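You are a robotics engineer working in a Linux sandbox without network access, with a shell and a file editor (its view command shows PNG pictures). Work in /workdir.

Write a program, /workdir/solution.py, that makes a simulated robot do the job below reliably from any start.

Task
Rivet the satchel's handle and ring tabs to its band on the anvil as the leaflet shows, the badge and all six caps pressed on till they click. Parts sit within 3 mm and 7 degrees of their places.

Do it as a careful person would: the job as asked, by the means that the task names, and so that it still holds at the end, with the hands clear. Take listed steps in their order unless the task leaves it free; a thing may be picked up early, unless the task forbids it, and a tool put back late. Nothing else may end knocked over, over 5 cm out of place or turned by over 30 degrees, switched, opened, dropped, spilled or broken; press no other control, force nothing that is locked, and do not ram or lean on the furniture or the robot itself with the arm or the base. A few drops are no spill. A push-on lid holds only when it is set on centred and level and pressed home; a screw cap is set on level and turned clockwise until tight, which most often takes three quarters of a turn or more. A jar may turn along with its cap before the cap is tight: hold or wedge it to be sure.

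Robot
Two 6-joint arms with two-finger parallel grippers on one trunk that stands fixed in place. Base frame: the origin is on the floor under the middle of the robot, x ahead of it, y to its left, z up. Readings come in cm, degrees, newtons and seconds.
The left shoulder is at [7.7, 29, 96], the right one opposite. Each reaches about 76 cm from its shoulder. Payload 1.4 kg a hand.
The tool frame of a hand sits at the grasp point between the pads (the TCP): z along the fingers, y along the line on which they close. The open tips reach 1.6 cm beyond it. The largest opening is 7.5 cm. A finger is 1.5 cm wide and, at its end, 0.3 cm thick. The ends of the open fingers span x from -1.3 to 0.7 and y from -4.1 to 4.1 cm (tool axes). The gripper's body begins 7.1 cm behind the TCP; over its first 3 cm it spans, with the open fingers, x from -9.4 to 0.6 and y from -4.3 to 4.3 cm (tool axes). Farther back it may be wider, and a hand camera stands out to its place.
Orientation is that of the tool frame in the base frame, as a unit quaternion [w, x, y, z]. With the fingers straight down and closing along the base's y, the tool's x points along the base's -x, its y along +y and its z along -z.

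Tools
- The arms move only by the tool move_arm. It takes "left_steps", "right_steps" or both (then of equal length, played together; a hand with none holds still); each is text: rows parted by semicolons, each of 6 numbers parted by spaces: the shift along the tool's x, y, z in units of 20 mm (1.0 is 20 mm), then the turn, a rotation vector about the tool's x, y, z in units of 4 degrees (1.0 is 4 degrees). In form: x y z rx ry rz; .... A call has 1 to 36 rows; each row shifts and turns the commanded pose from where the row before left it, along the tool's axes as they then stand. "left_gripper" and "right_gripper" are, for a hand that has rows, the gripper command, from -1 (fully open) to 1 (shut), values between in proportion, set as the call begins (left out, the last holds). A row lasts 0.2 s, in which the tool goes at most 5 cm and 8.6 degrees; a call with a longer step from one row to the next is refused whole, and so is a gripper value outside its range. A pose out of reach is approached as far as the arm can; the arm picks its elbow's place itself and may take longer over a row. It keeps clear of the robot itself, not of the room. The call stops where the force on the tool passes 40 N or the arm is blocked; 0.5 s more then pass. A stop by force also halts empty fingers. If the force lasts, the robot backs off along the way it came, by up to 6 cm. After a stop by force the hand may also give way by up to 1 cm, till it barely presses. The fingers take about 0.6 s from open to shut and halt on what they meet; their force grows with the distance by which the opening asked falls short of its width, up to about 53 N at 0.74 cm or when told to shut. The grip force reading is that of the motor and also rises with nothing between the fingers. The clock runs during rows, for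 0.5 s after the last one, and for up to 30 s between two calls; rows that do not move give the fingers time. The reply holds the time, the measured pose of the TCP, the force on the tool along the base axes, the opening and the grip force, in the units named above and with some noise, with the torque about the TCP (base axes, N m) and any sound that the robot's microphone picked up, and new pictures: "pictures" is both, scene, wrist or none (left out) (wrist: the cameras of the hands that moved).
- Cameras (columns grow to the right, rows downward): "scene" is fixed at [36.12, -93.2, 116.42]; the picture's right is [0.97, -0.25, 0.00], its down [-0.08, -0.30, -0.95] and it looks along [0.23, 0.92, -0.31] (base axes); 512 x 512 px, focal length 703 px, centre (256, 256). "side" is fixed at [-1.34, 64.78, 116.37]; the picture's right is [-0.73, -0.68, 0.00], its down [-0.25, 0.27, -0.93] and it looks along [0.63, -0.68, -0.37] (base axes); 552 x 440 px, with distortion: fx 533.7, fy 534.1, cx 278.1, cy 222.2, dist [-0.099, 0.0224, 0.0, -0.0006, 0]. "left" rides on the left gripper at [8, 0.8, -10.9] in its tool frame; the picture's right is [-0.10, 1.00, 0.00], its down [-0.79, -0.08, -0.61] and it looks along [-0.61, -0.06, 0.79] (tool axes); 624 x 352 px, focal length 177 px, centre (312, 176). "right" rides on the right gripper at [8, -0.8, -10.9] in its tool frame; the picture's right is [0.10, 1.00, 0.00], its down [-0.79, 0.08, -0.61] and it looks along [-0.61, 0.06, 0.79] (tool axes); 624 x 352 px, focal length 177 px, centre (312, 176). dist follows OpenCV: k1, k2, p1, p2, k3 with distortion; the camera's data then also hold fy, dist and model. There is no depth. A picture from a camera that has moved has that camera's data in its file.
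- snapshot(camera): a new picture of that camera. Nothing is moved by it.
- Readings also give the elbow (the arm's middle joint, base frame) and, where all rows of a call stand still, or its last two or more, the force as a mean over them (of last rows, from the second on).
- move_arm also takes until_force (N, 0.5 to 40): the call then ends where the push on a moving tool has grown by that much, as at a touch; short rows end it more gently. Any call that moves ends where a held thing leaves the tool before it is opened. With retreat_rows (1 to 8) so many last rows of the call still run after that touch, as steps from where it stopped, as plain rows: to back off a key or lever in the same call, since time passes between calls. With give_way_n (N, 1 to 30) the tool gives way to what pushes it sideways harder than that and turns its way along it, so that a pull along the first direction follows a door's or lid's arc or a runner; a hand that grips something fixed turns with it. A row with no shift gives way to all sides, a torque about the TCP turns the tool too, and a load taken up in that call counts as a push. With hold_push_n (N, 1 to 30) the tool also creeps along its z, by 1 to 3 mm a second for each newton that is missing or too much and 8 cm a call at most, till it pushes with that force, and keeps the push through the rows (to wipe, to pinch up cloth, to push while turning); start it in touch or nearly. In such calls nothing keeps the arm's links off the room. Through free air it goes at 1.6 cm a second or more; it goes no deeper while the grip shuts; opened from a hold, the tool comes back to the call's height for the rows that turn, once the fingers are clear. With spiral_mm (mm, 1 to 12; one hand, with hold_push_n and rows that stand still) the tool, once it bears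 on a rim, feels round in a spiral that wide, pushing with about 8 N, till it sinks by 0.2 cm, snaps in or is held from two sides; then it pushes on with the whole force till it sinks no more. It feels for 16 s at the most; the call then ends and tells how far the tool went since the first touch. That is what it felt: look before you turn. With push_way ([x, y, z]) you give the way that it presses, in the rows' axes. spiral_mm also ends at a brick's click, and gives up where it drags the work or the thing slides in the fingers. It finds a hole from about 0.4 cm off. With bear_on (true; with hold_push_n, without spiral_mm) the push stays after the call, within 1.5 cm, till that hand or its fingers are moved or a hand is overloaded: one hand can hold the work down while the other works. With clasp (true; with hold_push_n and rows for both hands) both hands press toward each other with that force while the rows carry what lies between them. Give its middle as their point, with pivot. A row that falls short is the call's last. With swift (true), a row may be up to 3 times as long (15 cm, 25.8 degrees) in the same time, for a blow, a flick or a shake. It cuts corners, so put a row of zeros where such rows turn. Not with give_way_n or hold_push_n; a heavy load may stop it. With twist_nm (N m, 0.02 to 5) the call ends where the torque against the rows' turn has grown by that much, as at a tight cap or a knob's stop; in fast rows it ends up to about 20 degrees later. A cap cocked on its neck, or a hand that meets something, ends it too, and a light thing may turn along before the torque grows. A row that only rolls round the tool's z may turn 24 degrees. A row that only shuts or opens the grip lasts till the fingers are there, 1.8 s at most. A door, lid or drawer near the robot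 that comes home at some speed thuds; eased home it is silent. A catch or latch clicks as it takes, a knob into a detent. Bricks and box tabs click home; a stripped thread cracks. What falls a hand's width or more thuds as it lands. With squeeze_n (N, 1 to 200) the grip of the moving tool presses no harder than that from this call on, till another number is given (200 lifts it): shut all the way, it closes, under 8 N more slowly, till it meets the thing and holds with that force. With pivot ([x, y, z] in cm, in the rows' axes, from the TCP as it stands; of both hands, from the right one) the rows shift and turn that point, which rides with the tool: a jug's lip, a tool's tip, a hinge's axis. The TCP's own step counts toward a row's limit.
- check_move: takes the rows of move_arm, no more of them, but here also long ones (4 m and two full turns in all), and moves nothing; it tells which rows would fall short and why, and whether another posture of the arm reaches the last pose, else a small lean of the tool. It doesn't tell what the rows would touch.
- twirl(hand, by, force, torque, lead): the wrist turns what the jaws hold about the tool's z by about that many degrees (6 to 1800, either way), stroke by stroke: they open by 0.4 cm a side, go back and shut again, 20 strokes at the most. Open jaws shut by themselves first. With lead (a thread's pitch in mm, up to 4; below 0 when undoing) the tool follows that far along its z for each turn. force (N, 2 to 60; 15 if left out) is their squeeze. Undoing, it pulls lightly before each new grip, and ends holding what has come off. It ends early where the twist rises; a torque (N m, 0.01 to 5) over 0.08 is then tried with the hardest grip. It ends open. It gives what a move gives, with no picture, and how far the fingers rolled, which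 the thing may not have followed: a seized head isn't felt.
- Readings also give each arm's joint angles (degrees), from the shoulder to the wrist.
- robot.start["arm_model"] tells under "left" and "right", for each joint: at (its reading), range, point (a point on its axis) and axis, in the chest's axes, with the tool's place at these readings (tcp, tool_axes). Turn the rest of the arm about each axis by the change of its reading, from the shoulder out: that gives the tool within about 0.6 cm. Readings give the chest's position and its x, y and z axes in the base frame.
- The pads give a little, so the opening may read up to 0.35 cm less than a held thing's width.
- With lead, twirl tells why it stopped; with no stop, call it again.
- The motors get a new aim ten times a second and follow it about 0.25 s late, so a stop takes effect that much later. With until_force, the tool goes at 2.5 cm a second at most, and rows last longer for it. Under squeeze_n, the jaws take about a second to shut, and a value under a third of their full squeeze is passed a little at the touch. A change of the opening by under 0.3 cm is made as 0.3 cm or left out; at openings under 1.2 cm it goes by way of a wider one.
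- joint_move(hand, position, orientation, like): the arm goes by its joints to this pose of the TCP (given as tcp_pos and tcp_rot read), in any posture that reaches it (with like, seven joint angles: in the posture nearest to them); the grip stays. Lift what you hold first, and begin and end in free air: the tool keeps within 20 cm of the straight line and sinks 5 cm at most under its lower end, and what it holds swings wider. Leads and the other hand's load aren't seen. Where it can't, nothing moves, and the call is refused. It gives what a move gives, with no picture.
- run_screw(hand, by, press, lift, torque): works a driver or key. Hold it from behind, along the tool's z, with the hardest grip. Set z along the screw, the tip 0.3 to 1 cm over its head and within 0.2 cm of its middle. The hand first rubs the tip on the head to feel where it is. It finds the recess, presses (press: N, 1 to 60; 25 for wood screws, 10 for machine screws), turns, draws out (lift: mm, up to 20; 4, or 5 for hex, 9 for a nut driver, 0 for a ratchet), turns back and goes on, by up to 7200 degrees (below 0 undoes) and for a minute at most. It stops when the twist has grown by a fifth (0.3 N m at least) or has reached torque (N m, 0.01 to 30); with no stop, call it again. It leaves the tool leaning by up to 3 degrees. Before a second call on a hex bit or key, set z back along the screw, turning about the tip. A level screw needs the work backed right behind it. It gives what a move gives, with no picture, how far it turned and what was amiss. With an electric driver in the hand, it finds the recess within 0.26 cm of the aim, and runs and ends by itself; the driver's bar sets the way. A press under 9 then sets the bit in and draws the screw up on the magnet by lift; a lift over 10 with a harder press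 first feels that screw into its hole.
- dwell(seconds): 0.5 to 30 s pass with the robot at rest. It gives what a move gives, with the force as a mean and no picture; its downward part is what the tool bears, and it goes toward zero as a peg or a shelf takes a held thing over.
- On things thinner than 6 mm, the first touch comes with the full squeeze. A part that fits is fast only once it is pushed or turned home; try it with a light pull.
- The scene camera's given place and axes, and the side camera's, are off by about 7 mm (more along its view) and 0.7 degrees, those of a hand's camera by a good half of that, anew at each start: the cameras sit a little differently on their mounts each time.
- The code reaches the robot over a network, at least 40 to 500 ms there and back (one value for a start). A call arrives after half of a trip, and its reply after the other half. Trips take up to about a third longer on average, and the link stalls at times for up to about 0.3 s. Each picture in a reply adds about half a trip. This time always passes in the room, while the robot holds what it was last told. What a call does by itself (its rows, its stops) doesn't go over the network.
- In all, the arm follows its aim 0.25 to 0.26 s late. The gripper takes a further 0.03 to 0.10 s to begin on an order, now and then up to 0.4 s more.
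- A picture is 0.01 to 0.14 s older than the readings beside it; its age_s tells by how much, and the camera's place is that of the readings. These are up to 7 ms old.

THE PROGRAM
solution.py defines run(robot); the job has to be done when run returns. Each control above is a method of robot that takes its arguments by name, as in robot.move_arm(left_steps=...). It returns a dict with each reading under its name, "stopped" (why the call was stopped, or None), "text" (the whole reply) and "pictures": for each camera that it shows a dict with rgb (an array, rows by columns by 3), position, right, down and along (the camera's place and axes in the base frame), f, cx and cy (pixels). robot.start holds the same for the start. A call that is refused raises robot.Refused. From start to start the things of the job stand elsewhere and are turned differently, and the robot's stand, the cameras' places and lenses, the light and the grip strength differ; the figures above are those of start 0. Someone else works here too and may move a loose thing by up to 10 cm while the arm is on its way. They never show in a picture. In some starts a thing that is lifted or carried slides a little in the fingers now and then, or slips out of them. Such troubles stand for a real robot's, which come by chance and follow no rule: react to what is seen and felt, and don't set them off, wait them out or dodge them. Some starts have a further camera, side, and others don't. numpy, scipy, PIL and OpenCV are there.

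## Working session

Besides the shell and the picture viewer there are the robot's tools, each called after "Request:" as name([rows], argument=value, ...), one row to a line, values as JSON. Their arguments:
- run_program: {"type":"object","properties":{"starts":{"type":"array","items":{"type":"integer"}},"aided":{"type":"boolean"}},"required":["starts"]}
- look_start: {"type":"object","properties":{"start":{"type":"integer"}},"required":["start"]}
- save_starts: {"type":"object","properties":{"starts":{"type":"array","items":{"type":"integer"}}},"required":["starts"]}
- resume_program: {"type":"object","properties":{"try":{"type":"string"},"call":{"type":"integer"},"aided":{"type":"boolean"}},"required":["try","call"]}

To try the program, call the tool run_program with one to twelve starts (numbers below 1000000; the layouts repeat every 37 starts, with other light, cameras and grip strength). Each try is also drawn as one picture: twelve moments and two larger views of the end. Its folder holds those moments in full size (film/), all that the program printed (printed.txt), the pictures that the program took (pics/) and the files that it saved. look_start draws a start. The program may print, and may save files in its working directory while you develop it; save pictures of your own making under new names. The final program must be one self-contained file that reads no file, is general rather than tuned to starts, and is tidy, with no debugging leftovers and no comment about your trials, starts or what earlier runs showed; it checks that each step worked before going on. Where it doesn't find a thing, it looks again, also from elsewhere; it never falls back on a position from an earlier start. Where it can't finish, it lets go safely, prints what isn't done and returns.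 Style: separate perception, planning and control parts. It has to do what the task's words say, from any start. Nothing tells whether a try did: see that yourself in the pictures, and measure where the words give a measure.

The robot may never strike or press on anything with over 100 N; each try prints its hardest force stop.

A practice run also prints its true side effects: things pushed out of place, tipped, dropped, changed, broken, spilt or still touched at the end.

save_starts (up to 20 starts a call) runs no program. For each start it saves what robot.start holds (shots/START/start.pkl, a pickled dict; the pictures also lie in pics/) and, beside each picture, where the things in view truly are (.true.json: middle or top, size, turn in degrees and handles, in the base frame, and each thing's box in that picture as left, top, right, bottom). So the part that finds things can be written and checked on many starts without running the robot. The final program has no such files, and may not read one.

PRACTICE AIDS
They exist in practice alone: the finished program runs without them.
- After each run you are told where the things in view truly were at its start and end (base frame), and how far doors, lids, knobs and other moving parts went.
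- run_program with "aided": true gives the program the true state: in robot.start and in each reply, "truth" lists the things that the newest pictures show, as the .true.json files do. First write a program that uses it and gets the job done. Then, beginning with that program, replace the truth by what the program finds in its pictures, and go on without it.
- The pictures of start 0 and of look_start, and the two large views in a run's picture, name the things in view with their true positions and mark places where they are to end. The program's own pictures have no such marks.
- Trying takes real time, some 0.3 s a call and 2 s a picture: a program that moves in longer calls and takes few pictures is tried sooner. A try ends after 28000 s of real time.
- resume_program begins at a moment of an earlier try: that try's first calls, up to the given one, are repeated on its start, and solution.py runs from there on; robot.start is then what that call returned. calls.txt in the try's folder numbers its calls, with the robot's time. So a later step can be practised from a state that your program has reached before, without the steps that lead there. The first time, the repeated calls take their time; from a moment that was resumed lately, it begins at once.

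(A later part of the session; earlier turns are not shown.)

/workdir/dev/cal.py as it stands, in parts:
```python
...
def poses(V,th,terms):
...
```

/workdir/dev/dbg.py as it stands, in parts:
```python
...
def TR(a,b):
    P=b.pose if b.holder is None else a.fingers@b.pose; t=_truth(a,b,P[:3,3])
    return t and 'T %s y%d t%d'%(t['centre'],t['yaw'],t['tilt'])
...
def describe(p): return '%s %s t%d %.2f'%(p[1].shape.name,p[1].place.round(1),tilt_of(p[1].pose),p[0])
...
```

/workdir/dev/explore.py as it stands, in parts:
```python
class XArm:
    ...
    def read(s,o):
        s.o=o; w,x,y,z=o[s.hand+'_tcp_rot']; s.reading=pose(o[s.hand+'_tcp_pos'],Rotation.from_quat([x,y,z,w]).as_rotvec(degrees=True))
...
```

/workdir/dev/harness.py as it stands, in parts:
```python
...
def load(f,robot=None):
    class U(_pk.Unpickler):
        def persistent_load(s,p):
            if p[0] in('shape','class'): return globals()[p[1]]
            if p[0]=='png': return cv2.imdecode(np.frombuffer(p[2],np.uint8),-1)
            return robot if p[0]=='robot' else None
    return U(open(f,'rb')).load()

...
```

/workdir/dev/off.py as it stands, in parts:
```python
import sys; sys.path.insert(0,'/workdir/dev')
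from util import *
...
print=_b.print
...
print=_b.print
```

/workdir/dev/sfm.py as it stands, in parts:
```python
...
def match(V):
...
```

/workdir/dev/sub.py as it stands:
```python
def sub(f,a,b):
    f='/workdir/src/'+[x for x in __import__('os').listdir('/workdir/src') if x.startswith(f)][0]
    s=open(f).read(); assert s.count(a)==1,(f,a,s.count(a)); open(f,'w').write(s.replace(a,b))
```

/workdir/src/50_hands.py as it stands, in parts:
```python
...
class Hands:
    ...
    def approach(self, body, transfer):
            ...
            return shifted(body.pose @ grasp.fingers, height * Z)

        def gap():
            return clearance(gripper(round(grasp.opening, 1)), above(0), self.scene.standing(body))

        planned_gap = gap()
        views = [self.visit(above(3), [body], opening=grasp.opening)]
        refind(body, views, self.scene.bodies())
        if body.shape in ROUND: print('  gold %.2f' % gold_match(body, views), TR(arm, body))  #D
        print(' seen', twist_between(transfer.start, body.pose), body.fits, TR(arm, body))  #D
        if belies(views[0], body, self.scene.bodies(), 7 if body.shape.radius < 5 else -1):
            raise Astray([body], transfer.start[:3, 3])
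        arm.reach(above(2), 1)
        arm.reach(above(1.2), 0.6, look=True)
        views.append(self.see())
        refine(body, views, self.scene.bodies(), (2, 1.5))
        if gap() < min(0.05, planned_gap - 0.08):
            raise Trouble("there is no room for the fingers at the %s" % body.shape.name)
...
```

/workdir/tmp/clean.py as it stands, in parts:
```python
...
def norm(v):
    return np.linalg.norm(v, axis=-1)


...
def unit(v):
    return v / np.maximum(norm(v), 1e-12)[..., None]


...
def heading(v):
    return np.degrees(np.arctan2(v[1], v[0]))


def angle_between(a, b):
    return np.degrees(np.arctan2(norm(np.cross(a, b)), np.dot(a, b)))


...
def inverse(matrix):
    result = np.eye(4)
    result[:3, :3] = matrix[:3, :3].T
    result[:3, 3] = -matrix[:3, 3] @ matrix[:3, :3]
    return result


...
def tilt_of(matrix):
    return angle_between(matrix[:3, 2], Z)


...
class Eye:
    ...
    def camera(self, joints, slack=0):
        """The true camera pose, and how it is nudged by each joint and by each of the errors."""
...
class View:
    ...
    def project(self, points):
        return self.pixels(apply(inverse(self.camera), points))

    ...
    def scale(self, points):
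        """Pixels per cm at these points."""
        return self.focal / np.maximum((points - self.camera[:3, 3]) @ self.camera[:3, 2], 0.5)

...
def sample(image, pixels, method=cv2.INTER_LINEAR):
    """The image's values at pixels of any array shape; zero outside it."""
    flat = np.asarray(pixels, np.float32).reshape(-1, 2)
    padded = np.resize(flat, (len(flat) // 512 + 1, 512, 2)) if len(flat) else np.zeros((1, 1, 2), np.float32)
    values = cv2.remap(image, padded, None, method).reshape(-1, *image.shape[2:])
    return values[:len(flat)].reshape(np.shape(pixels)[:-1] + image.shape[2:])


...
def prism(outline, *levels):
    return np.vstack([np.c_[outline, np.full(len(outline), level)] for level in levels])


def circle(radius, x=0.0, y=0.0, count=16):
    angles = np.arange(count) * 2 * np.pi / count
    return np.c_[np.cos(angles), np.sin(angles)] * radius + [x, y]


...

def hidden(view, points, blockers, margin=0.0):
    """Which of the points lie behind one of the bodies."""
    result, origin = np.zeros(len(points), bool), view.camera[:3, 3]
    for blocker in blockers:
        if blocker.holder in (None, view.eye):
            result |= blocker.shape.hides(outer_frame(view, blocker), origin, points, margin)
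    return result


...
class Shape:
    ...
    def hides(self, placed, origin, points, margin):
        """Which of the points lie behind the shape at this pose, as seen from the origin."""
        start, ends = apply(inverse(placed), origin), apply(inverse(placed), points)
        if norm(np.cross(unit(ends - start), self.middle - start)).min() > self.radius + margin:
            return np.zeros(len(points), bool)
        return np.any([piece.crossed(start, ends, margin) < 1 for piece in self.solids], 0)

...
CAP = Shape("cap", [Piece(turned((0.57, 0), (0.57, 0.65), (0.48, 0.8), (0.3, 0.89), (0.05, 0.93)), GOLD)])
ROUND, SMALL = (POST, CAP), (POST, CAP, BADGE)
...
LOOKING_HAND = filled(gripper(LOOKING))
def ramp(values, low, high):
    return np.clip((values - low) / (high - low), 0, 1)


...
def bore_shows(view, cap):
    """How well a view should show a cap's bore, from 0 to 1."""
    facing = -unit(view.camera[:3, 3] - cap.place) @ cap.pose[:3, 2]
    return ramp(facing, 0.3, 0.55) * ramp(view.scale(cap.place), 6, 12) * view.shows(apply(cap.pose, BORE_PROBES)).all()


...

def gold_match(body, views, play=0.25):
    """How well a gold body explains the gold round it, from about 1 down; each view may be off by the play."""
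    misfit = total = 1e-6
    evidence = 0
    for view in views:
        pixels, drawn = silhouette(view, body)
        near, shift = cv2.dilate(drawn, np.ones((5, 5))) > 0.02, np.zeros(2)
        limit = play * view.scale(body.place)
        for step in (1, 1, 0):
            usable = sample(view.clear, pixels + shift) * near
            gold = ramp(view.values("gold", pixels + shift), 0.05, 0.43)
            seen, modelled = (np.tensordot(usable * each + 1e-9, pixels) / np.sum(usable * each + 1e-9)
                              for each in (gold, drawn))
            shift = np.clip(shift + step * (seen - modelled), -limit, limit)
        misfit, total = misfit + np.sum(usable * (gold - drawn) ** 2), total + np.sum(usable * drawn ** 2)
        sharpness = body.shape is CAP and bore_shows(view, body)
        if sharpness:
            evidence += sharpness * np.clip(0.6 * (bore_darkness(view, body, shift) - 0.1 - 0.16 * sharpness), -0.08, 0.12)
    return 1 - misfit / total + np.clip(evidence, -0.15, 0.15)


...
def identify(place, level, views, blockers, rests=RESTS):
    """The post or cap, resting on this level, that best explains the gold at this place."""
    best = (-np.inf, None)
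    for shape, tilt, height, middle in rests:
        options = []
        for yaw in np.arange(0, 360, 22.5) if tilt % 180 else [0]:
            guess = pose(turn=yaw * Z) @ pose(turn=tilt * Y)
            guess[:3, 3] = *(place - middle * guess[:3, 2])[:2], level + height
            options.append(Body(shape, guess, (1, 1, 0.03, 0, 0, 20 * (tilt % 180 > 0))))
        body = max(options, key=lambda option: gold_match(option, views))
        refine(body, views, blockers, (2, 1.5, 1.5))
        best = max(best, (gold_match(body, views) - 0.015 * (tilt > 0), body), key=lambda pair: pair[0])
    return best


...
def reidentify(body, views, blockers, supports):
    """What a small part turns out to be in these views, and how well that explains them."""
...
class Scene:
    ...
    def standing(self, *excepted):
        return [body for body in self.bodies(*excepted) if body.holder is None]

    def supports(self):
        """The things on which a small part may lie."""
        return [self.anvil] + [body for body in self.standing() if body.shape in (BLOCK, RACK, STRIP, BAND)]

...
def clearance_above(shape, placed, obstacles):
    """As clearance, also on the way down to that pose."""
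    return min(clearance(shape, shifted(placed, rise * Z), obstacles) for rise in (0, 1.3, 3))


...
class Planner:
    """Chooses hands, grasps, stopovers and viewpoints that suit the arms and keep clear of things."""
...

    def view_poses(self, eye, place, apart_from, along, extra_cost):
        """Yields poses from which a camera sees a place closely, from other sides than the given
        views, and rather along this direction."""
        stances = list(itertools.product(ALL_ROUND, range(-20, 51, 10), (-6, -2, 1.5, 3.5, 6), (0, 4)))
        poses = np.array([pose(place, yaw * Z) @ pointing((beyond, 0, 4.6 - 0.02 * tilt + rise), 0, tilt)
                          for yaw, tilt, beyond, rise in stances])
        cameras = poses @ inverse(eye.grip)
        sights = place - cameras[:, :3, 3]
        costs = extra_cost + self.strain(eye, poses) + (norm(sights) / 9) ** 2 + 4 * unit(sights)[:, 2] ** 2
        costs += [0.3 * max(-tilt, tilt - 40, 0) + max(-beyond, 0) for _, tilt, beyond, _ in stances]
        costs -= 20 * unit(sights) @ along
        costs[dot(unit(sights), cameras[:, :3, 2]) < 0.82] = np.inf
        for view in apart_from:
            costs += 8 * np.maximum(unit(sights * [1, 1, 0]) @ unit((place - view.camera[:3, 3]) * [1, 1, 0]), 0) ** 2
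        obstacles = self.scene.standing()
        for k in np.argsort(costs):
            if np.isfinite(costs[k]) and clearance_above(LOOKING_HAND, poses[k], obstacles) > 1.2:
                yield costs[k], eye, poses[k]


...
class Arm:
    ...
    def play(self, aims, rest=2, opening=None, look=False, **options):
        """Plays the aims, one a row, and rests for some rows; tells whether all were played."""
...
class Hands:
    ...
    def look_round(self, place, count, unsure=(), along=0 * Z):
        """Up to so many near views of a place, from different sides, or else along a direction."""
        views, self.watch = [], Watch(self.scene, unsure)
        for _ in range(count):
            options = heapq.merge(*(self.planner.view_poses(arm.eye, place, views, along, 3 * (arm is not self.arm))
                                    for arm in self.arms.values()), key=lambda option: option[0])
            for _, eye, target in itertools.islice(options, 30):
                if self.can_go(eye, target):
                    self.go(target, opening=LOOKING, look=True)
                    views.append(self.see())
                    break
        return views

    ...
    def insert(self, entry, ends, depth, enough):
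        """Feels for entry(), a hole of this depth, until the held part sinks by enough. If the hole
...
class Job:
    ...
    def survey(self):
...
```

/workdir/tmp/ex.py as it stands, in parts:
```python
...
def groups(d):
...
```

```bash
cd /workdir && cp -r src tmp/src_052 && cat > tmp/ed1.py <<'E'
import sys; sys.path.insert(0,'/workdir/dev'); from sub import sub
# viewpoints
sub('30','''    def view_poses(self, eye, place, apart_from, along, extra_cost):
        """Yields poses from which a camera sees a place closely, from other sides than the given
        views, and rather along this direction."""''','''    def view_poses(self, eye, place, sought, apart_from, along, extra_cost):
        """Yields poses from which a camera sees the bodies that are sought at a place closely and
        aslant, from other sides than the given views, and rather along this direction."""''')
sub('30','''        costs -= 20 * unit(sights) @ along
''','''        costs += 25 * ramp(-unit(sights)[:, 2], 0.88, 1) - 20 * unit(sights) @ along
''')
sub('30','''        obstacles = self.scene.standing()
        for k in np.argsort(costs):
            if np.isfinite(costs[k]) and clearance_above(LOOKING_HAND, poses[k], obstacles) > 1.2:
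                yield costs[k], eye, poses[k]''','''        screens = [body for body in self.scene.standing(*sought) if body.shape not in ROUND]
        usable, obstacles = np.flatnonzero(np.isfinite(costs)), self.scene.standing()
        for probe in place + prism(circle(0.45, count=4), -0.15) if len(usable) else ():
            costs[usable] += 5 * hidden_from(probe, cameras[usable, :3, 3], screens)
        for k in usable[np.argsort(costs[usable])]:
            if clearance_above(LOOKING_HAND, poses[k], obstacles) > 1.2:
                yield costs[k], eye, poses[k]''')
sub('50','''self.planner.view_poses(arm.eye, place, views, along, 3 * (arm is not self.arm))''','''self.planner.view_poses(arm.eye, place, unsure, views, along, 3 * (arm is not self.arm))''')
sub('21','''def hidden(view, points, blockers, margin=0.0):''','''def hidden_from(origin, points, bodies, margin=0.0):
    """Which of the points lie behind one of these standing bodies, as seen from the origin."""
    return np.any([np.zeros(len(points), bool),
                   *(body.shape.hides(body.pose, origin, points, margin) for body in bodies)], 0)


def hidden(view, points, blockers, margin=0.0):''')
# occlusion in gold_match
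sub('23','''def gold_match(body, views, play=0.25):
    """How well a gold body explains the gold round it, from about 1 down; each view may be off by the play."""
    misfit = total = 1e-6
    evidence = 0
    for view in views:
''','''def open_pixels(view, place, level, blockers):
    """The mask of a view's pixels in which nothing is in front of a small part that rests on this level."""
    pixels = np.argwhere(view.clear)[:, ::-1]
    pixels = pixels[norm(pixels - view.project(place)) < 2.5 * view.scale(place)]
    mask, origin, rays = np.zeros_like(view.clear), view.camera[:3, 3], unit(view.rays(pixels))
    if len(pixels):
        depths = np.minimum(norm(place - origin) - 0.3, (level + 0.3 - origin[2]) / np.minimum(rays[:, 2], -1e-3))
        mask[pixels[:, 1], pixels[:, 0]] = ~hidden(view, origin + rays * depths[:, None], blockers, 0.06)
    return mask


def gold_match(body, masks, play=0.25):
    """How well a gold body explains the gold round it, from about 1 down, in views that are given
    with the masks of their open pixels; each view may be off by the play."""
    misfit = total = 1e-6
    evidence = 0
    for view, mask in masks.items():
''')
sub('23','''usable = sample(view.clear, pixels + shift) * near''','''usable = sample(mask, pixels + shift) * near''')
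sub('23','''        sharpness = body.shape is CAP and bore_shows(view, body)
''','''        sharpness = body.shape is CAP and bore_shows(view, body) and sample(mask, view.project(body.place)) * bore_shows(view, body)
''') if 0 else None
sub('23','''    best = (-np.inf, None)
    for shape, tilt, height, middle in rests:''','''    best, masks = (-np.inf, None), {view: open_pixels(view, place, level, blockers) for view in views}
    for shape, tilt, height, middle in rests:''')
sub('23','''gold_match(option, views))''','''gold_match(option, masks))''')
sub('23','''(gold_match(body, views) - 0.015''','''(gold_match(body, masks) - 0.015''')
sub('50','''        if body.shape in ROUND: print('  gold %.2f' % gold_match(body, views), TR(arm, body))  #D
''','')
E
python3 tmp/ed1.py; cat dev/sub.py; cat > tmp/v1.py <<'E'
exec(open('/workdir/dev/off.py').read())
import time
for run,n,p in (('052_start71',87,(20.2,-30.05,74.45)),('052_start71',115,(35.0,-7.2,75.55)),('052_start69',160,(53.7,4.4,75.55)),('052_start69',84,(54.2,-2.9,75.25)),('052_start69',84,(69,-1,74.75)),('052_start69',84,(39.3,-3.7,74.45))):
    S=load('/workdir/runs/%s/survey.pkl'%run); sc=S['sc']; eyes=list({v.eye:0 for v in S['V']}); P=Planner(sc,eyes); p=np.array(p)
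    class V: pass
    views=[]; t=time.time()
    for i in range(3):
        c,eye,F=next(heapq.merge(*(P.view_poses(e,p,[],views,0*Z,0) for e in eyes),key=lambda o:o[0]))
        v=V(); v.camera=F@inverse(eye.grip); views.append(v); s=p-v.camera[:3,3]
        print(run,p,eye.hand,'cost %.1f'%c,'d %.1f'%norm(s),'from vertical %.0f'%angle_between(s,-Z),'heading %.0f'%heading(s),'tilt %.0f'%angle_between(F[:3,2],-Z))
    print('%.2f s'%(time.time()-t))
E
python3 tmp/v1.py
```

```text
def sub(f,a,b):
    f='/workdir/src/'+[x for x in __import__('os').listdir('/workdir/src') if x.startswith(f)][0]
    s=open(f).read(); assert s.count(a)==1,(f,a,s.count(a)); open(f,'w').write(s.replace(a,b))
052_start71 [ 20.2  -30.05  74.45] left cost 15.0 d 17.5 from vertical 62 heading -122 tilt 50
052_start71 [ 20.2  -30.05  74.45] right cost 19.1 d 15.4 from vertical 31 heading 8 tilt 10
052_start71 [ 20.2  -30.05  74.45] left cost 23.0 d 17.5 from vertical 62 heading -122 tilt 50
0.60 s
052_start71 [35.   -7.2  75.55] left cost 3.1 d 9.9 from vertical 47 heading 10 tilt 40
052_start71 [35.   -7.2  75.55] right cost 4.9 d 15.4 from vertical 46 heading 96 tilt 40
052_start71 [35.   -7.2  75.55] left cost 5.0 d 15.9 from vertical 47 heading -93 tilt 40
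1.07 s
052_start69 [53.7   4.4  75.55] left cost 5.3 d 16.3 from vertical 46 heading -78 tilt 40
052_start69 [53.7   4.4  75.55] right cost 6.9 d 13.7 from vertical 53 heading 79 tilt 50
052_start69 [53.7   4.4  75.55] left cost 13.3 d 16.3 from vertical 46 heading -78 tilt 40
0.83 s
052_start69 [54.2  -2.9  75.25] right cost 3.6 d 9.0 from vertical 43 heading 53 tilt 40
052_start69 [54.2  -2.9  75.25] left cost 4.8 d 12.1 from vertical 53 heading -63 tilt 40
052_start69 [54.2  -2.9  75.25] right cost 11.1 d 15.0 from vertical 45 heading 95 tilt 40
0.75 s
052_start69 [69.   -1.   74.75] right cost 10.6 d 15.0 from vertical 74 heading 33 tilt 50
052_start69 [69.   -1.   74.75] left cost 16.7 d 21.5 from vertical 66 heading -47 tilt 50
052_start69 [69.   -1.   74.75] right cost 18.8 d 15.0 from vertical 74 heading 33 tilt 50
0.65 s
052_start69 [39.3  -3.7  74.45] right cost 2.9 d 10.9 from vertical 53 heading -9 tilt 40
052_start69 [39.3  -3.7  74.45] right cost 2.9 d 10.9 from vertical 53 heading 81 tilt 40
052_start69 [39.3  -3.7  74.45] left cost 3.3 d 12.1 from vertical 53 heading -108 tilt 40
0.74 s
```

```bash
cd /workdir && nproc && cat > tmp/r1.py <<'E'
exec(open('/workdir/dev/off.py').read())
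import re,multiprocessing as mp
J=[]
for f in sorted(glob.glob('/workdir/runs/%s/dev.txt'%sys.argv[1])):
    for l in open(f):
        m=re.match(r'EXAMINED (post|cap) \[(.*?)\] t(\d+) (\S+) -> (post|cap) \[(.*?)\] t(\d+) (\S+) (\d) (.*) call (\d+)',l)
        if m and int(m[9]): J.append((f[:-8],m.groups()))
def do(j):
    d,g=j; fs=[f for f in sorted(glob.glob(d+'/v/*.pkl')) if int(f[-8:-4])<=int(g[10])][-int(g[8]):]
    SS=[load(f) for f in fs]; sc=SS[-1]['sc']; views=[S['v'] for S in SS]; p=np.array(g[1].split(),float)
    body=min(sc.loose,key=lambda b:norm(b.place-p))
    if norm(body.place-p)>0.3: return None
    s,b=reidentify(body,views,sc.standing(body),sc.supports())
    old=(g[4],int(g[6]),float(g[7]))
    if b.shape.name!=old[0] or abs(tilt_of(b.pose)-old[1])>30 or abs(s-old[2])>0.08:
        return '%s %s was %s [%s] t%s -> %s [%s] t%s %s | now %s | %s'%(d[-11:],g[10],g[0],g[1],g[2],g[4],g[5],g[6],g[7],describe((s,b)),g[9])
print(len(J))
with mp.Pool(4) as P:
    for r in P.imap(do,J):
        if r: print(r)
E
time python3 tmp/r1.py '05[02]_*'
```

```text
2
184
050_start61 109 was post [38.9 -9.1 74.1] t0 -> post [38.8 -9.2 74. ] t0 0.75 | now post [38.8 -9.2 74. ] t0 0.90 | T [38.8, -8.8, 74.8] y179 t0
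050_start61 116 was post [54.3  7.2 74. ] t0 -> post [54.2  7.  73.9] t0 0.73 | now post [54.2  7.  73.9] t0 0.92 | T [54.1, 7.4, 74.8] y-152 t0
050_start63 107 was post [51.  -4.  73.9] t0 -> post [51.  -4.1 74. ] t0 0.77 | now post [51.  -4.1 74. ] t0 0.96 | T [51.3, -3.8, 74.8] y-18 t0
050_start64 97 was cap [ 39.4 -25.   74.5] t90 -> cap [ 40.1 -24.7  74.4] t90 0.94 | now cap [ 39.7 -24.6  74. ] t0 0.93 | T [40.7, -24.6, 74.5] y160 t0
052_start69 88 was cap [54.2 -2.9 74.7] t0 -> post [54.2 -3.4 75.3] t105 0.42 | now cap [54.2 -2.9 74.8] t0 0.97 | None
052_start69 102 was post [65.4  9.4 74.1] t0 -> post [65.7  8.9 74. ] t0 0.45 | now post [65.8  8.9 74. ] t0 0.57 | None
052_start69 134 was cap [53.2 12.8 75.3] t90 -> cap [53.8 12.4 75.4] t90 0.36 | now cap [53.5 12.8 74.8] t0 0.95 | None
052_start69 144 was cap [54.  -4.5 75. ] t179 -> cap [54.3 -2.3 74.8] t89 0.60 | now cap [54.5 -3.4 74.6] t89 0.34 | None
052_start69 165 was post [53.7  4.4 74.8] t0 -> cap [53.4  4.8 75.4] t90 0.46 | now post [53.7  4.4 74.8] t0 0.97 | None
052_start69 200 was post [ 48.9 -10.4  74.5] t106 -> post [ 49.6 -11.   74. ] t0 0.08 | now post [ 50.  -10.9  74.5] t105 0.22 | None
052_start69 228 was post [32.7 21.2 74. ] t0 -> post [33.2 21.4 74. ] t0 0.16 | now post [33.2 20.5 74.5] t106 0.07 | None
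052_start69 577 was cap [53.5 12.9 74.8] t0 -> cap [53.9 12.5 75.3] t90 0.40 | now cap [53.6 12.8 74.8] t0 0.94 | None
052_start69 634 was cap [53.2 12.8 75.3] t90 -> cap [54.  12.5 75.3] t90 0.42 | now cap [53.6 12.8 74.8] t0 0.96 | None
052_start69 674 was post [51.7 27.3 74.5] t105 -> post [51.8 26.7 74. ] t0 0.01 | now cap [51.8 26.7 74. ] t0 0.01 | None
052_start69 766 was cap [53.2 12.7 75.3] t90 -> cap [54.  12.5 75.3] t90 0.42 | now cap [53.6 12.8 74.8] t0 0.94 | None
052_start69 806 was post [51.8 26.3 74. ] t0 -> post [51.9 26.2 74. ] t0 0.01 | now cap [51.9 26.2 74. ] t0 0.01 | None
052_start69 910 was cap [53.2 12.8 75.3] t90 -> cap [53.5 12.9 74.8] t0 0.43 | now cap [53.5 12.9 74.8] t0 0.94 | None
052_start69 1033 was cap [ 59.1 -27.   74. ] t0 -> cap [ 59.  -26.8  74. ] t0 0.00 | now post [ 59.  -27.1  74. ] t0 0.00 | None
052_start69 1061 was cap [36.3 11.8 74.6] t90 -> cap [36.1 11.7 75. ] t179 0.34 | now post [35.9 11.7 74. ] t0 0.28 | None
052_start69 1163 was cap [53.2 12.8 75.3] t90 -> cap [53.5 12.9 74.8] t0 0.34 | now cap [53.5 12.9 74.8] t0 0.95 | None
052_start69 1189 was post [51.4 -2.4 77. ] t106 -> post [51.8 -2.7 76.5] t0 0.58 | now post [51.8 -2.6 76.5] t0 0.26 | None
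052_start69 1356 was post [ 59.1 -27.8  74.5] t105 -> post [ 59.5 -28.   74. ] t0 0.00 | now cap [ 59.5 -28.   74. ] t0 0.00 | None
052_start71 69 was cap [ 35.  -16.3  74.8] t0 -> cap [ 35.  -16.3  74.8] t0 0.76 | now cap [ 35.  -16.3  74.7] t0 0.98 | None
052_start71 120 was post [35.  -7.2 74.8] t0 -> post [35.  -7.1 74.8] t0 0.51 | now post [35.  -7.1 74.8] t0 0.97 | None
052_start71 160 was post [49.5 -1.2 74. ] t0 -> cap [48.4 -0.6 74.6] t90 0.39 | now cap [48.6 -0.3 74.6] t89 0.29 | None
052_start71 323 was post [35.  -7.1 74.8] t0 -> cap [34.9 -7.4 75.4] t89 0.42 | now post [34.9 -7.  74.8] t0 0.92 | None
052_start71 330 was post [49.5 -1.2 74. ] t0 -> post [48.9 -1.  74. ] t0 0.40 | now cap [49.1 -1.8 74.6] t89 0.26 | None
052_start73 121 was post [40.3 -3.4 74.8] t0 -> post [40.3 -3.5 74.8] t0 0.76 | now post [40.3 -3.5 74.8] t0 0.97 | None
052_start74 99 was post [ 43.5 -19.7  74. ] t0 -> post [ 43.4 -19.7  74. ] t0 0.51 | now post [ 43.4 -19.7  74. ] t0 0.84 | None
052_start74 518 was post [ 43.4 -19.6  74. ] t0 -> post [ 43.4 -19.8  74. ] t0 0.58 | now post [ 43.4 -19.8  74. ] t0 0.82 | None
real	0m51.032s
user	1m36.654s
sys	0m2.763s
```

```bash
cd /workdir && wc -l src/*.py && cat src/60_job.py
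```

```text
   177 src/10_geometry.py
   349 src/20_camera.py
   208 src/21_shapes.py
    76 src/22_parts.py
   413 src/23_find.py
    18 src/24_scene.py
    82 src/25_scene.py
   155 src/26_survey.py
   380 src/30_plan.py
   195 src/40_arm.py
   364 src/50_hands.py
   374 src/60_job.py
  2791 total


# =============================================================================================
# The job
# =============================================================================================

POST_TIP = POST_LENGTH - DIMPLE_DEPTH  # above the anvil's top

# How far a part sinks unforced when it has found its place, and how much of that proves it.
SINKINGS = {POST: (DIMPLE_DEPTH, 0.11), BADGE: (0.16, 0.07), CAP: (0.4, 0.25)}


class Unreachable(Trouble):
    """No hand gets at a part."""


class Hopeless(Exception):
    """The job cannot be finished."""


class Job:
    """Fills the slots in the leaflet's order, and checks each step before the next."""

    PATIENCE, TIME_LIMIT = 14, 8000  # tries and recoveries for one step; seconds for them all

    def __init__(self, robot):
        self.hands = Hands(robot)
        self.snaps = 0  # how many had been heard when the last step was done
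        self.steps = leaflet_steps()
        self.slots = [slot for step in self.steps for slot in step]
        self.scene = self.planner = None

    # ---- Knowing where the parts are

    def survey(self):
        views = self.hands.tour()
        self.scene = self.hands.scene = read_scene(views)
        self.planner = self.hands.planner = Planner(self.scene, [arm.eye for arm in self.hands.arms.values()])
        for place in self.planner.sweep_places():
            views += self.hands.look_round(self.planner.lookout(place), 2)
        self.scene.hints = []
        self.take_stock(views)
        recalibrate(self.scene, views)
        dump(dict(sc=self.scene, V=views), 'survey.pkl'); stock(self)  #D
        self.search(self.scene.anvil.place)

    def take_stock(self, views):
        """Looks in the views for all the missing parts, and closely at the doubtful ones."""
        plan = Plan(views, self.scene.bench, [self.scene.anvil, *self.scene.placed])
        find_missing_parts(self.scene, plan)
        for _ in range(3):
            find_missing_rivets(self.scene, plan)
            if not self.scene.doubtful():
                break
            for body in self.scene.doubtful():
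                self.examine(body)

    def search(self, place):
        """Looks for the missing parts, first round a place and then farther off, until all are found."""
        scene = self.scene
        places = [place, *sorted(self.planner.sweep_places(), key=lambda other: norm(other - place))]
        views, visited = [], []
        while places and len(visited) < 12 and not scene.complete():
            hints = [hint for hint in scene.hints if all(norm((hint - spot)[:2]) > 4 for spot in visited)]
            visited.append(hints[0] if hints else places.pop(0))
            views += self.hands.look_round(self.planner.lookout(visited[-1]), 3)
            if views:
                self.take_stock(views)
        if not scene.complete():
            self.take_stock(views + self.hands.tour())
        for body in sorted(scene.ghosts, key=scene.ghosts.get, reverse=True):
            if scene.ghosts[body] > 0.4 and scene.missing(body.shape):
                scene.loose.append(body)
        scene.hints, scene.ghosts = [], {}
        stock(self)  #D

    def examine(self, body):
        """Looks closely at a loose small part, to be sure what it is and how it lies; tells whether it is there."""
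        blockers, supports = self.scene.standing(body), self.scene.supports()
        views = self.hands.look_round(body.middle, 3, [body])
        score, found = reidentify(body, views, blockers, supports) if views else (min(body.certainty, 1), body)
        if score > 0.4 and found.shape is CAP and 35 < tilt_of(found.pose) < 140 and all(
                bore_shows(view, found) < 0.4 for view in views):
            views += self.hands.look_round(found.middle, 1, [body], found.pose[:3, 2])
            score, found = reidentify(found, views, blockers, supports)
        print('EXAMINED', describe((min(body.certainty, 9), body)), '->', describe((score, found)), len(views), TR(self.hands.arm, found), 'call', self.hands.arm.robot.n)  #D
        self.scene.forget(body)
        score *= not doubles(found, blockers)
        if score > 0.7:
            self.scene.loose.append(found)
        else:
            self.scene.ghosts.update({body: 0, found: score})
        return score > 0.7

    # ---- Moving the parts

    def relay(self, body, transfers):
        """Moves a part to another place on the table."""
        transfer = self.hands.first_possible(transfers)
        if transfer is None:
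            raise Unreachable("no hand gets at a %s" % body.shape.name)
        print('RELAY', plan_text(body, transfer), 'tilt %.0f -> %.0f' % (tilt_of(body.pose), tilt_of(transfer.goal)))  #D
        self.hands.pick(body, transfer)
        self.release_slot(body)
        self.deposit()

    def deposit(self):
        """Sets the held part down at its goal on the table, and sees how it has come to rest."""
        body = self.hands.held
        self.hands.carry()
        self.hands.set_down()
        if body.shape in SMALL and not self.examine(body):
            self.search(body.place)

    def put_away(self):
        """Lays the held part aside."""
        hands, transfer = self.hands, self.hands.transfer
        hands.check_grip()
        self.release_slot(hands.held)
        options = self.planner.returns(hands.held, transfer.start, [transfer.grasp])
        transfer.goal = transfer.start
        hands.transfer = hands.first_possible(option for option in options if option.eye is transfer.eye) or transfer
        self.deposit()

    def release_slot(self, body):
        """Counts a part as loose."""
        self.scene.forget(body)
        self.scene.loose.append(body)
        body.sunk = -np.inf
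        for slot in self.slots:
            if slot.part is body:
                slot.part, slot.done = None, False

    def shift(self, body, attempt=0):
        """Stands a fallen part up, or moves an upright one to where it gets to its slots more easily."""
        goals = [goal for slot in self.slots if slot.shape is body.shape and not slot.done for goal in slot.goals(self.scene)]
        fallen = tilt_of(body.pose) > 35
        self.relay(body, self.planner.rightings(body, 5 + 8 * attempt) if fallen else self.planner.stopovers(body, goals))

    def free(self, body, attempt):
        """Shifts a part or, if no hand gets at it, the nearest other one that may be in the way."""
        gaps = {other: norm(apply(other.pose, other.shape.edges) - body.place).min()
                for other in self.scene.loose if other.shape in (*ROUND, *TALL) and other is not body}
        for each in [body, *sorted((other for other in gaps if gaps[other] < 7), key=gaps.get)]:
            with contextlib.suppress(Unreachable):
                return self.shift(each, attempt)
        raise Trouble("no hand gets at a %s" % body.shape.name)

    def make_way(self):
        """Moves the tabs and caps that would be hard to get at later, as far as that can be done now."""
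        finished = [Body(slot.shape, slot.goals(self.scene)[0]) for slot in self.slots if slot.shape in (BAND, *TALL)]
        passed = []
        for _ in range(24):
            body = next((body for body in self.scene.loose if body.shape in (TAB, CAP) and body not in passed), None)
            if body is None:
                return
            passed.append(body)
            if self.planner.needs_moving(body, finished):
                with contextlib.suppress(Unreachable):
                    self.shift(body)

    def take_for(self, slot):
        """Takes up the part that suits the slot best, after moving it about if need be."""
        goals = slot.goals(self.scene)
        for attempt in range(7):
            parts = [slot.part] if slot.part else [body for body in self.scene.loose if body.shape is slot.shape]
            upright = [body for body in parts if tilt_of(body.pose) <= 35]
            if not parts:
                self.search(self.scene.anvil.place)
                if all(body.shape is not slot.shape for body in self.scene.loose):
                    break
            elif not upright:
                self.free(parts[0], attempt)
            else:
                costs = self.planner.prospects([body.pose for body in upright], goals, grasps_of(slot.shape))
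                upright = [upright[k] for k in np.argsort(costs)[:3]]
                options = heapq.merge(*(self.planner.deliveries(body, goals) for body in upright), key=lambda t: t.cost)
                transfer = self.hands.first_possible(options)
                cost = transfer.cost - transfer.crowding if transfer else np.inf
                if cost > (30 if slot.shape is BADGE else 9):
                    stopover = next(self.planner.stopovers(upright[0], goals), None)
                    if transfer is None or attempt < 2 and stopover and stopover.cost + 4 < cost:
                        self.free(upright[0], attempt)
                        continue
                body = next(body for body in upright if body.pose is transfer.start)
                print('PLAN', str(slot)[4:25], plan_text(body, transfer))  #D
                self.hands.pick(body, transfer)
                return self.release_slot(body)
        raise Trouble("no %s can be taken up" % slot.shape.name)

    def fit(self, slot):
        """Puts the held part in its slot and lets it go."""
        hands, body, anvil = self.hands, self.hands.held, self.scene.anvil.pose

        def above(height):
            return lambda: shifted(slot.home(self.scene, hands.transfer.goal), height * Z)

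        hands.carry(-2.5 * anvil[:3, 1] * (slot.shape in (STRIP, BAND)))
        if slot.shape in SINKINGS:
            depth, enough = SINKINGS[slot.shape]
            hands.insert(above(depth), slot.ends, depth, enough)
            if slot.shape is CAP:
                hands.press_held()
        else:
            hands.thread(above(POST_TIP - slot.height), slot.ends)
            hands.arm.reach(hands.carrying(above({STRIP: 0.6, BAND: 0.4}.get(slot.shape, 0.1))()))
        hands.let_go()
        self.scene.loose.remove(body)
        self.scene.placed.append(body)
        slot.part, body.sunk = body, POST_HEAD if body.shape is POST else -np.inf

    # ---- Checking

    def look_at(self, slots):
        """Near views of the parts of neighbouring slots, or of both ends of a long one."""
        middle = np.mean([slot.along for slot in slots])
        places = [(middle, 3)] if slots[0].shape.radius < 5 else [(-9.6, 2), (9.6, 2)]
        views = [view for along, count in places for view in self.hands.look_round(
            self.scene.on_anvil(along, slots[0].height + 0.5)[:3, 3], count, [slot.part for slot in slots])]
        if not views:
            raise Trouble("%s cannot be looked at" % slots[0])
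        return views

    def inspect(self, slots, views):
        """Returns those of the slots whose parts do not sit well."""
        homes = [slot.home(self.scene, slot.part.pose) for slot in slots]
        for slot, home in zip(slots, homes):
            slot.part.pose = home
        askew, lost = [], []
        for slot, home in zip(slots, homes):
            there = measure(slot.part, home, views, self.scene.bodies())
            print(' RESULT', str(slot)[4:25], 'q %.2f' % slot.part.match, twist_between(home, slot.part.pose), TR(self.hands.arm, slot.part), 'call', self.hands.arm.robot.n)  #D
            if not there:
                lost.append(slot.part)
            elif sits_well(slot.part, home, slot.ends):
                measure_level(slot.part, home, views, self.scene.bodies())
            else:
                askew.append(slot)
        if lost:
            raise Astray(lost, homes[0][:3, 3])
        return askew

    def posts_stand(self, slot, views):
        """Whether all the posts show through the holes of this slot's part."""
        posts = [anchor.part for anchor in slot.anchors]
        for post in posts:
            measure_level(post, post.pose, views, self.scene.bodies())
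        print(' POSTS', [gleams(post, views) for post in posts])  #D
        return all(gleams(post, views) for post in posts)

    def band_stays(self):
        """Whether the band, with all that is on it, is still on the anvil."""
        slot = next(slot for slot in self.slots if slot.shape is BAND)
        view = Watch(self.scene).add(self.hands.arm.view())
        return not belies(view, slot.part, self.scene.bodies(), 40) or measure(
            Body(BAND, slot.part.pose), slot.part.pose, self.look_at([slot]), self.scene.bodies(slot.part))

    # ---- The steps

    def fill_slots(self, slots):
        for slot in slots:
            self.take_for(slot)
            self.fit(slot)

    def check(self, slots):
        """Tells whether the parts of a step are right; mends those that are not."""
        first = slots[0]
        if first.proud and self.hands.snaps > self.snaps:
            return True
        views = self.look_at(slots)
        askew = self.inspect(slots, views)
        if first.shape is STRIP and (askew or not self.posts_stand(first, views)):
            self.relay(first.part, self.planner.returns(first.part, first.part.pose, grasps_of(STRIP)))
            raise Trouble("the strip does not go over the posts")
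        if first.proud and not askew and not self.hands.press_home(first.part):
            askew = slots
        self.fill_slots(askew)
        return not askew

    def try_step(self, slots):
        if slots is self.steps[0] or slots[0].shape in (STRIP, HANDLE):
            self.make_way()
        self.fill_slots([slot for slot in slots if slot.part is None])
        if self.check(slots):
            if slots[0].proud and not self.band_stays():
                for slot in self.slots:
                    slot.done = False
                raise Hopeless("the band has come off the anvil")
            self.snaps = self.hands.snaps
            for slot in slots:
                slot.done = True
                if slot.proud:
                    slot.part.pose = shifted(slot.home(self.scene, slot.part.pose), -slot.proud * Z)
            print('STEP DONE', slots[0], 'call', self.hands.arm.robot.n, 'real %.0f' % (_time.time() - T0))  #D

    def straighten(self, slot):
        """Turns a riveted ring tab back into line if it has been pushed round; tells whether it is in line."""
        tab, home = slot.part, slot.home(self.scene, slot.part.pose)
        for attempt in range(5):
            with contextlib.suppress(Trouble):
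                self.hands.arm.lift(3)
                turn = measure_swivel(tab, home, self.look_at([slot]), self.scene.bodies())
                print(' SWIVEL', str(slot)[4:25], 'q %.2f' % tab.match, twist_between(home, tab.pose), TR(self.hands.arm, tab), 'call', self.hands.arm.robot.n)  #D
                if turn < YAW_LEEWAY + 0.5 * attempt:
                    return True
                pinches = (each for each in self.planner.deliveries(tab, [home]) if each.grasp.width < 1)
                transfer = attempt < 4 and turn < np.inf and self.hands.first_possible(pinches)
                if transfer:
                    print('PLAN swivel', plan_text(tab, transfer))  #D
                    self.hands.swivel(tab, transfer)
        return False

    def recover(self, trouble):
        """Frees the hand, finds what has gone astray, and has the top layer on the anvil checked again."""
        print('TROUBLE', trouble, 'call', self.hands.arm.robot.n)  #D
        self.planner.mishaps.append(self.hands.arm.fingers)
        self.hands.arm.lift(3)
        if isinstance(trouble, Astray):
            for body in trouble.bodies:
                self.release_slot(body)
                self.scene.forget(body)
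        if self.hands.held:
            self.put_away()
        if not self.snaps:
            covers = [slot for slot in self.slots if slot.shape in (STRIP, BAND) and slot.part]
            for slot in covers[-1:] or self.slots:
                slot.done = False
        if isinstance(trouble, Astray):
            self.search(trouble.place)

    def work(self):
        self.survey()
        trouble, setbacks = None, collections.Counter()
        while not all(slot.done for slot in self.slots):
            step = next(step for step in self.steps if not all(slot.done for slot in step))
            try:
                if trouble:
                    self.recover(trouble)
                else:
                    self.try_step(step)
                trouble = None
            except Trouble as new:
                trouble = new
            setbacks[step[0]] += not step[0].done
            if not step[0].done and (setbacks[step[0]] > self.PATIENCE or self.hands.arm.reply["time_s"] > self.TIME_LIMIT):
                raise Hopeless(trouble or "%s does not stay in its place" % step[0])
        for slot in self.slots:
            if slot.shape is TAB:
                DEV_TURN(self, slot)  #D
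                slot.done = self.straighten(slot)

    def leave(self):
        """Lets go of what is held and takes the hands away."""
        for _ in range(3):
            with contextlib.suppress(Trouble):
                self.hands.arm.lift(3)
                if self.hands.held:
                    self.put_away()
                return self.hands.park()


def run(robot):
    robot = Recorder(robot)  #D
    job = Job(robot)
    try:
        job.work()
    except (Trouble, Hopeless) as trouble:
        print("Stopped: %s." % trouble)
    except Exception: print(_tb.format_exc())  #D
    dump(dict(job=job), 'end.pkl')  #D
    job.leave()
    for slot in job.slots:
        if not slot.done:
            print("Not done: %s." % slot)
```

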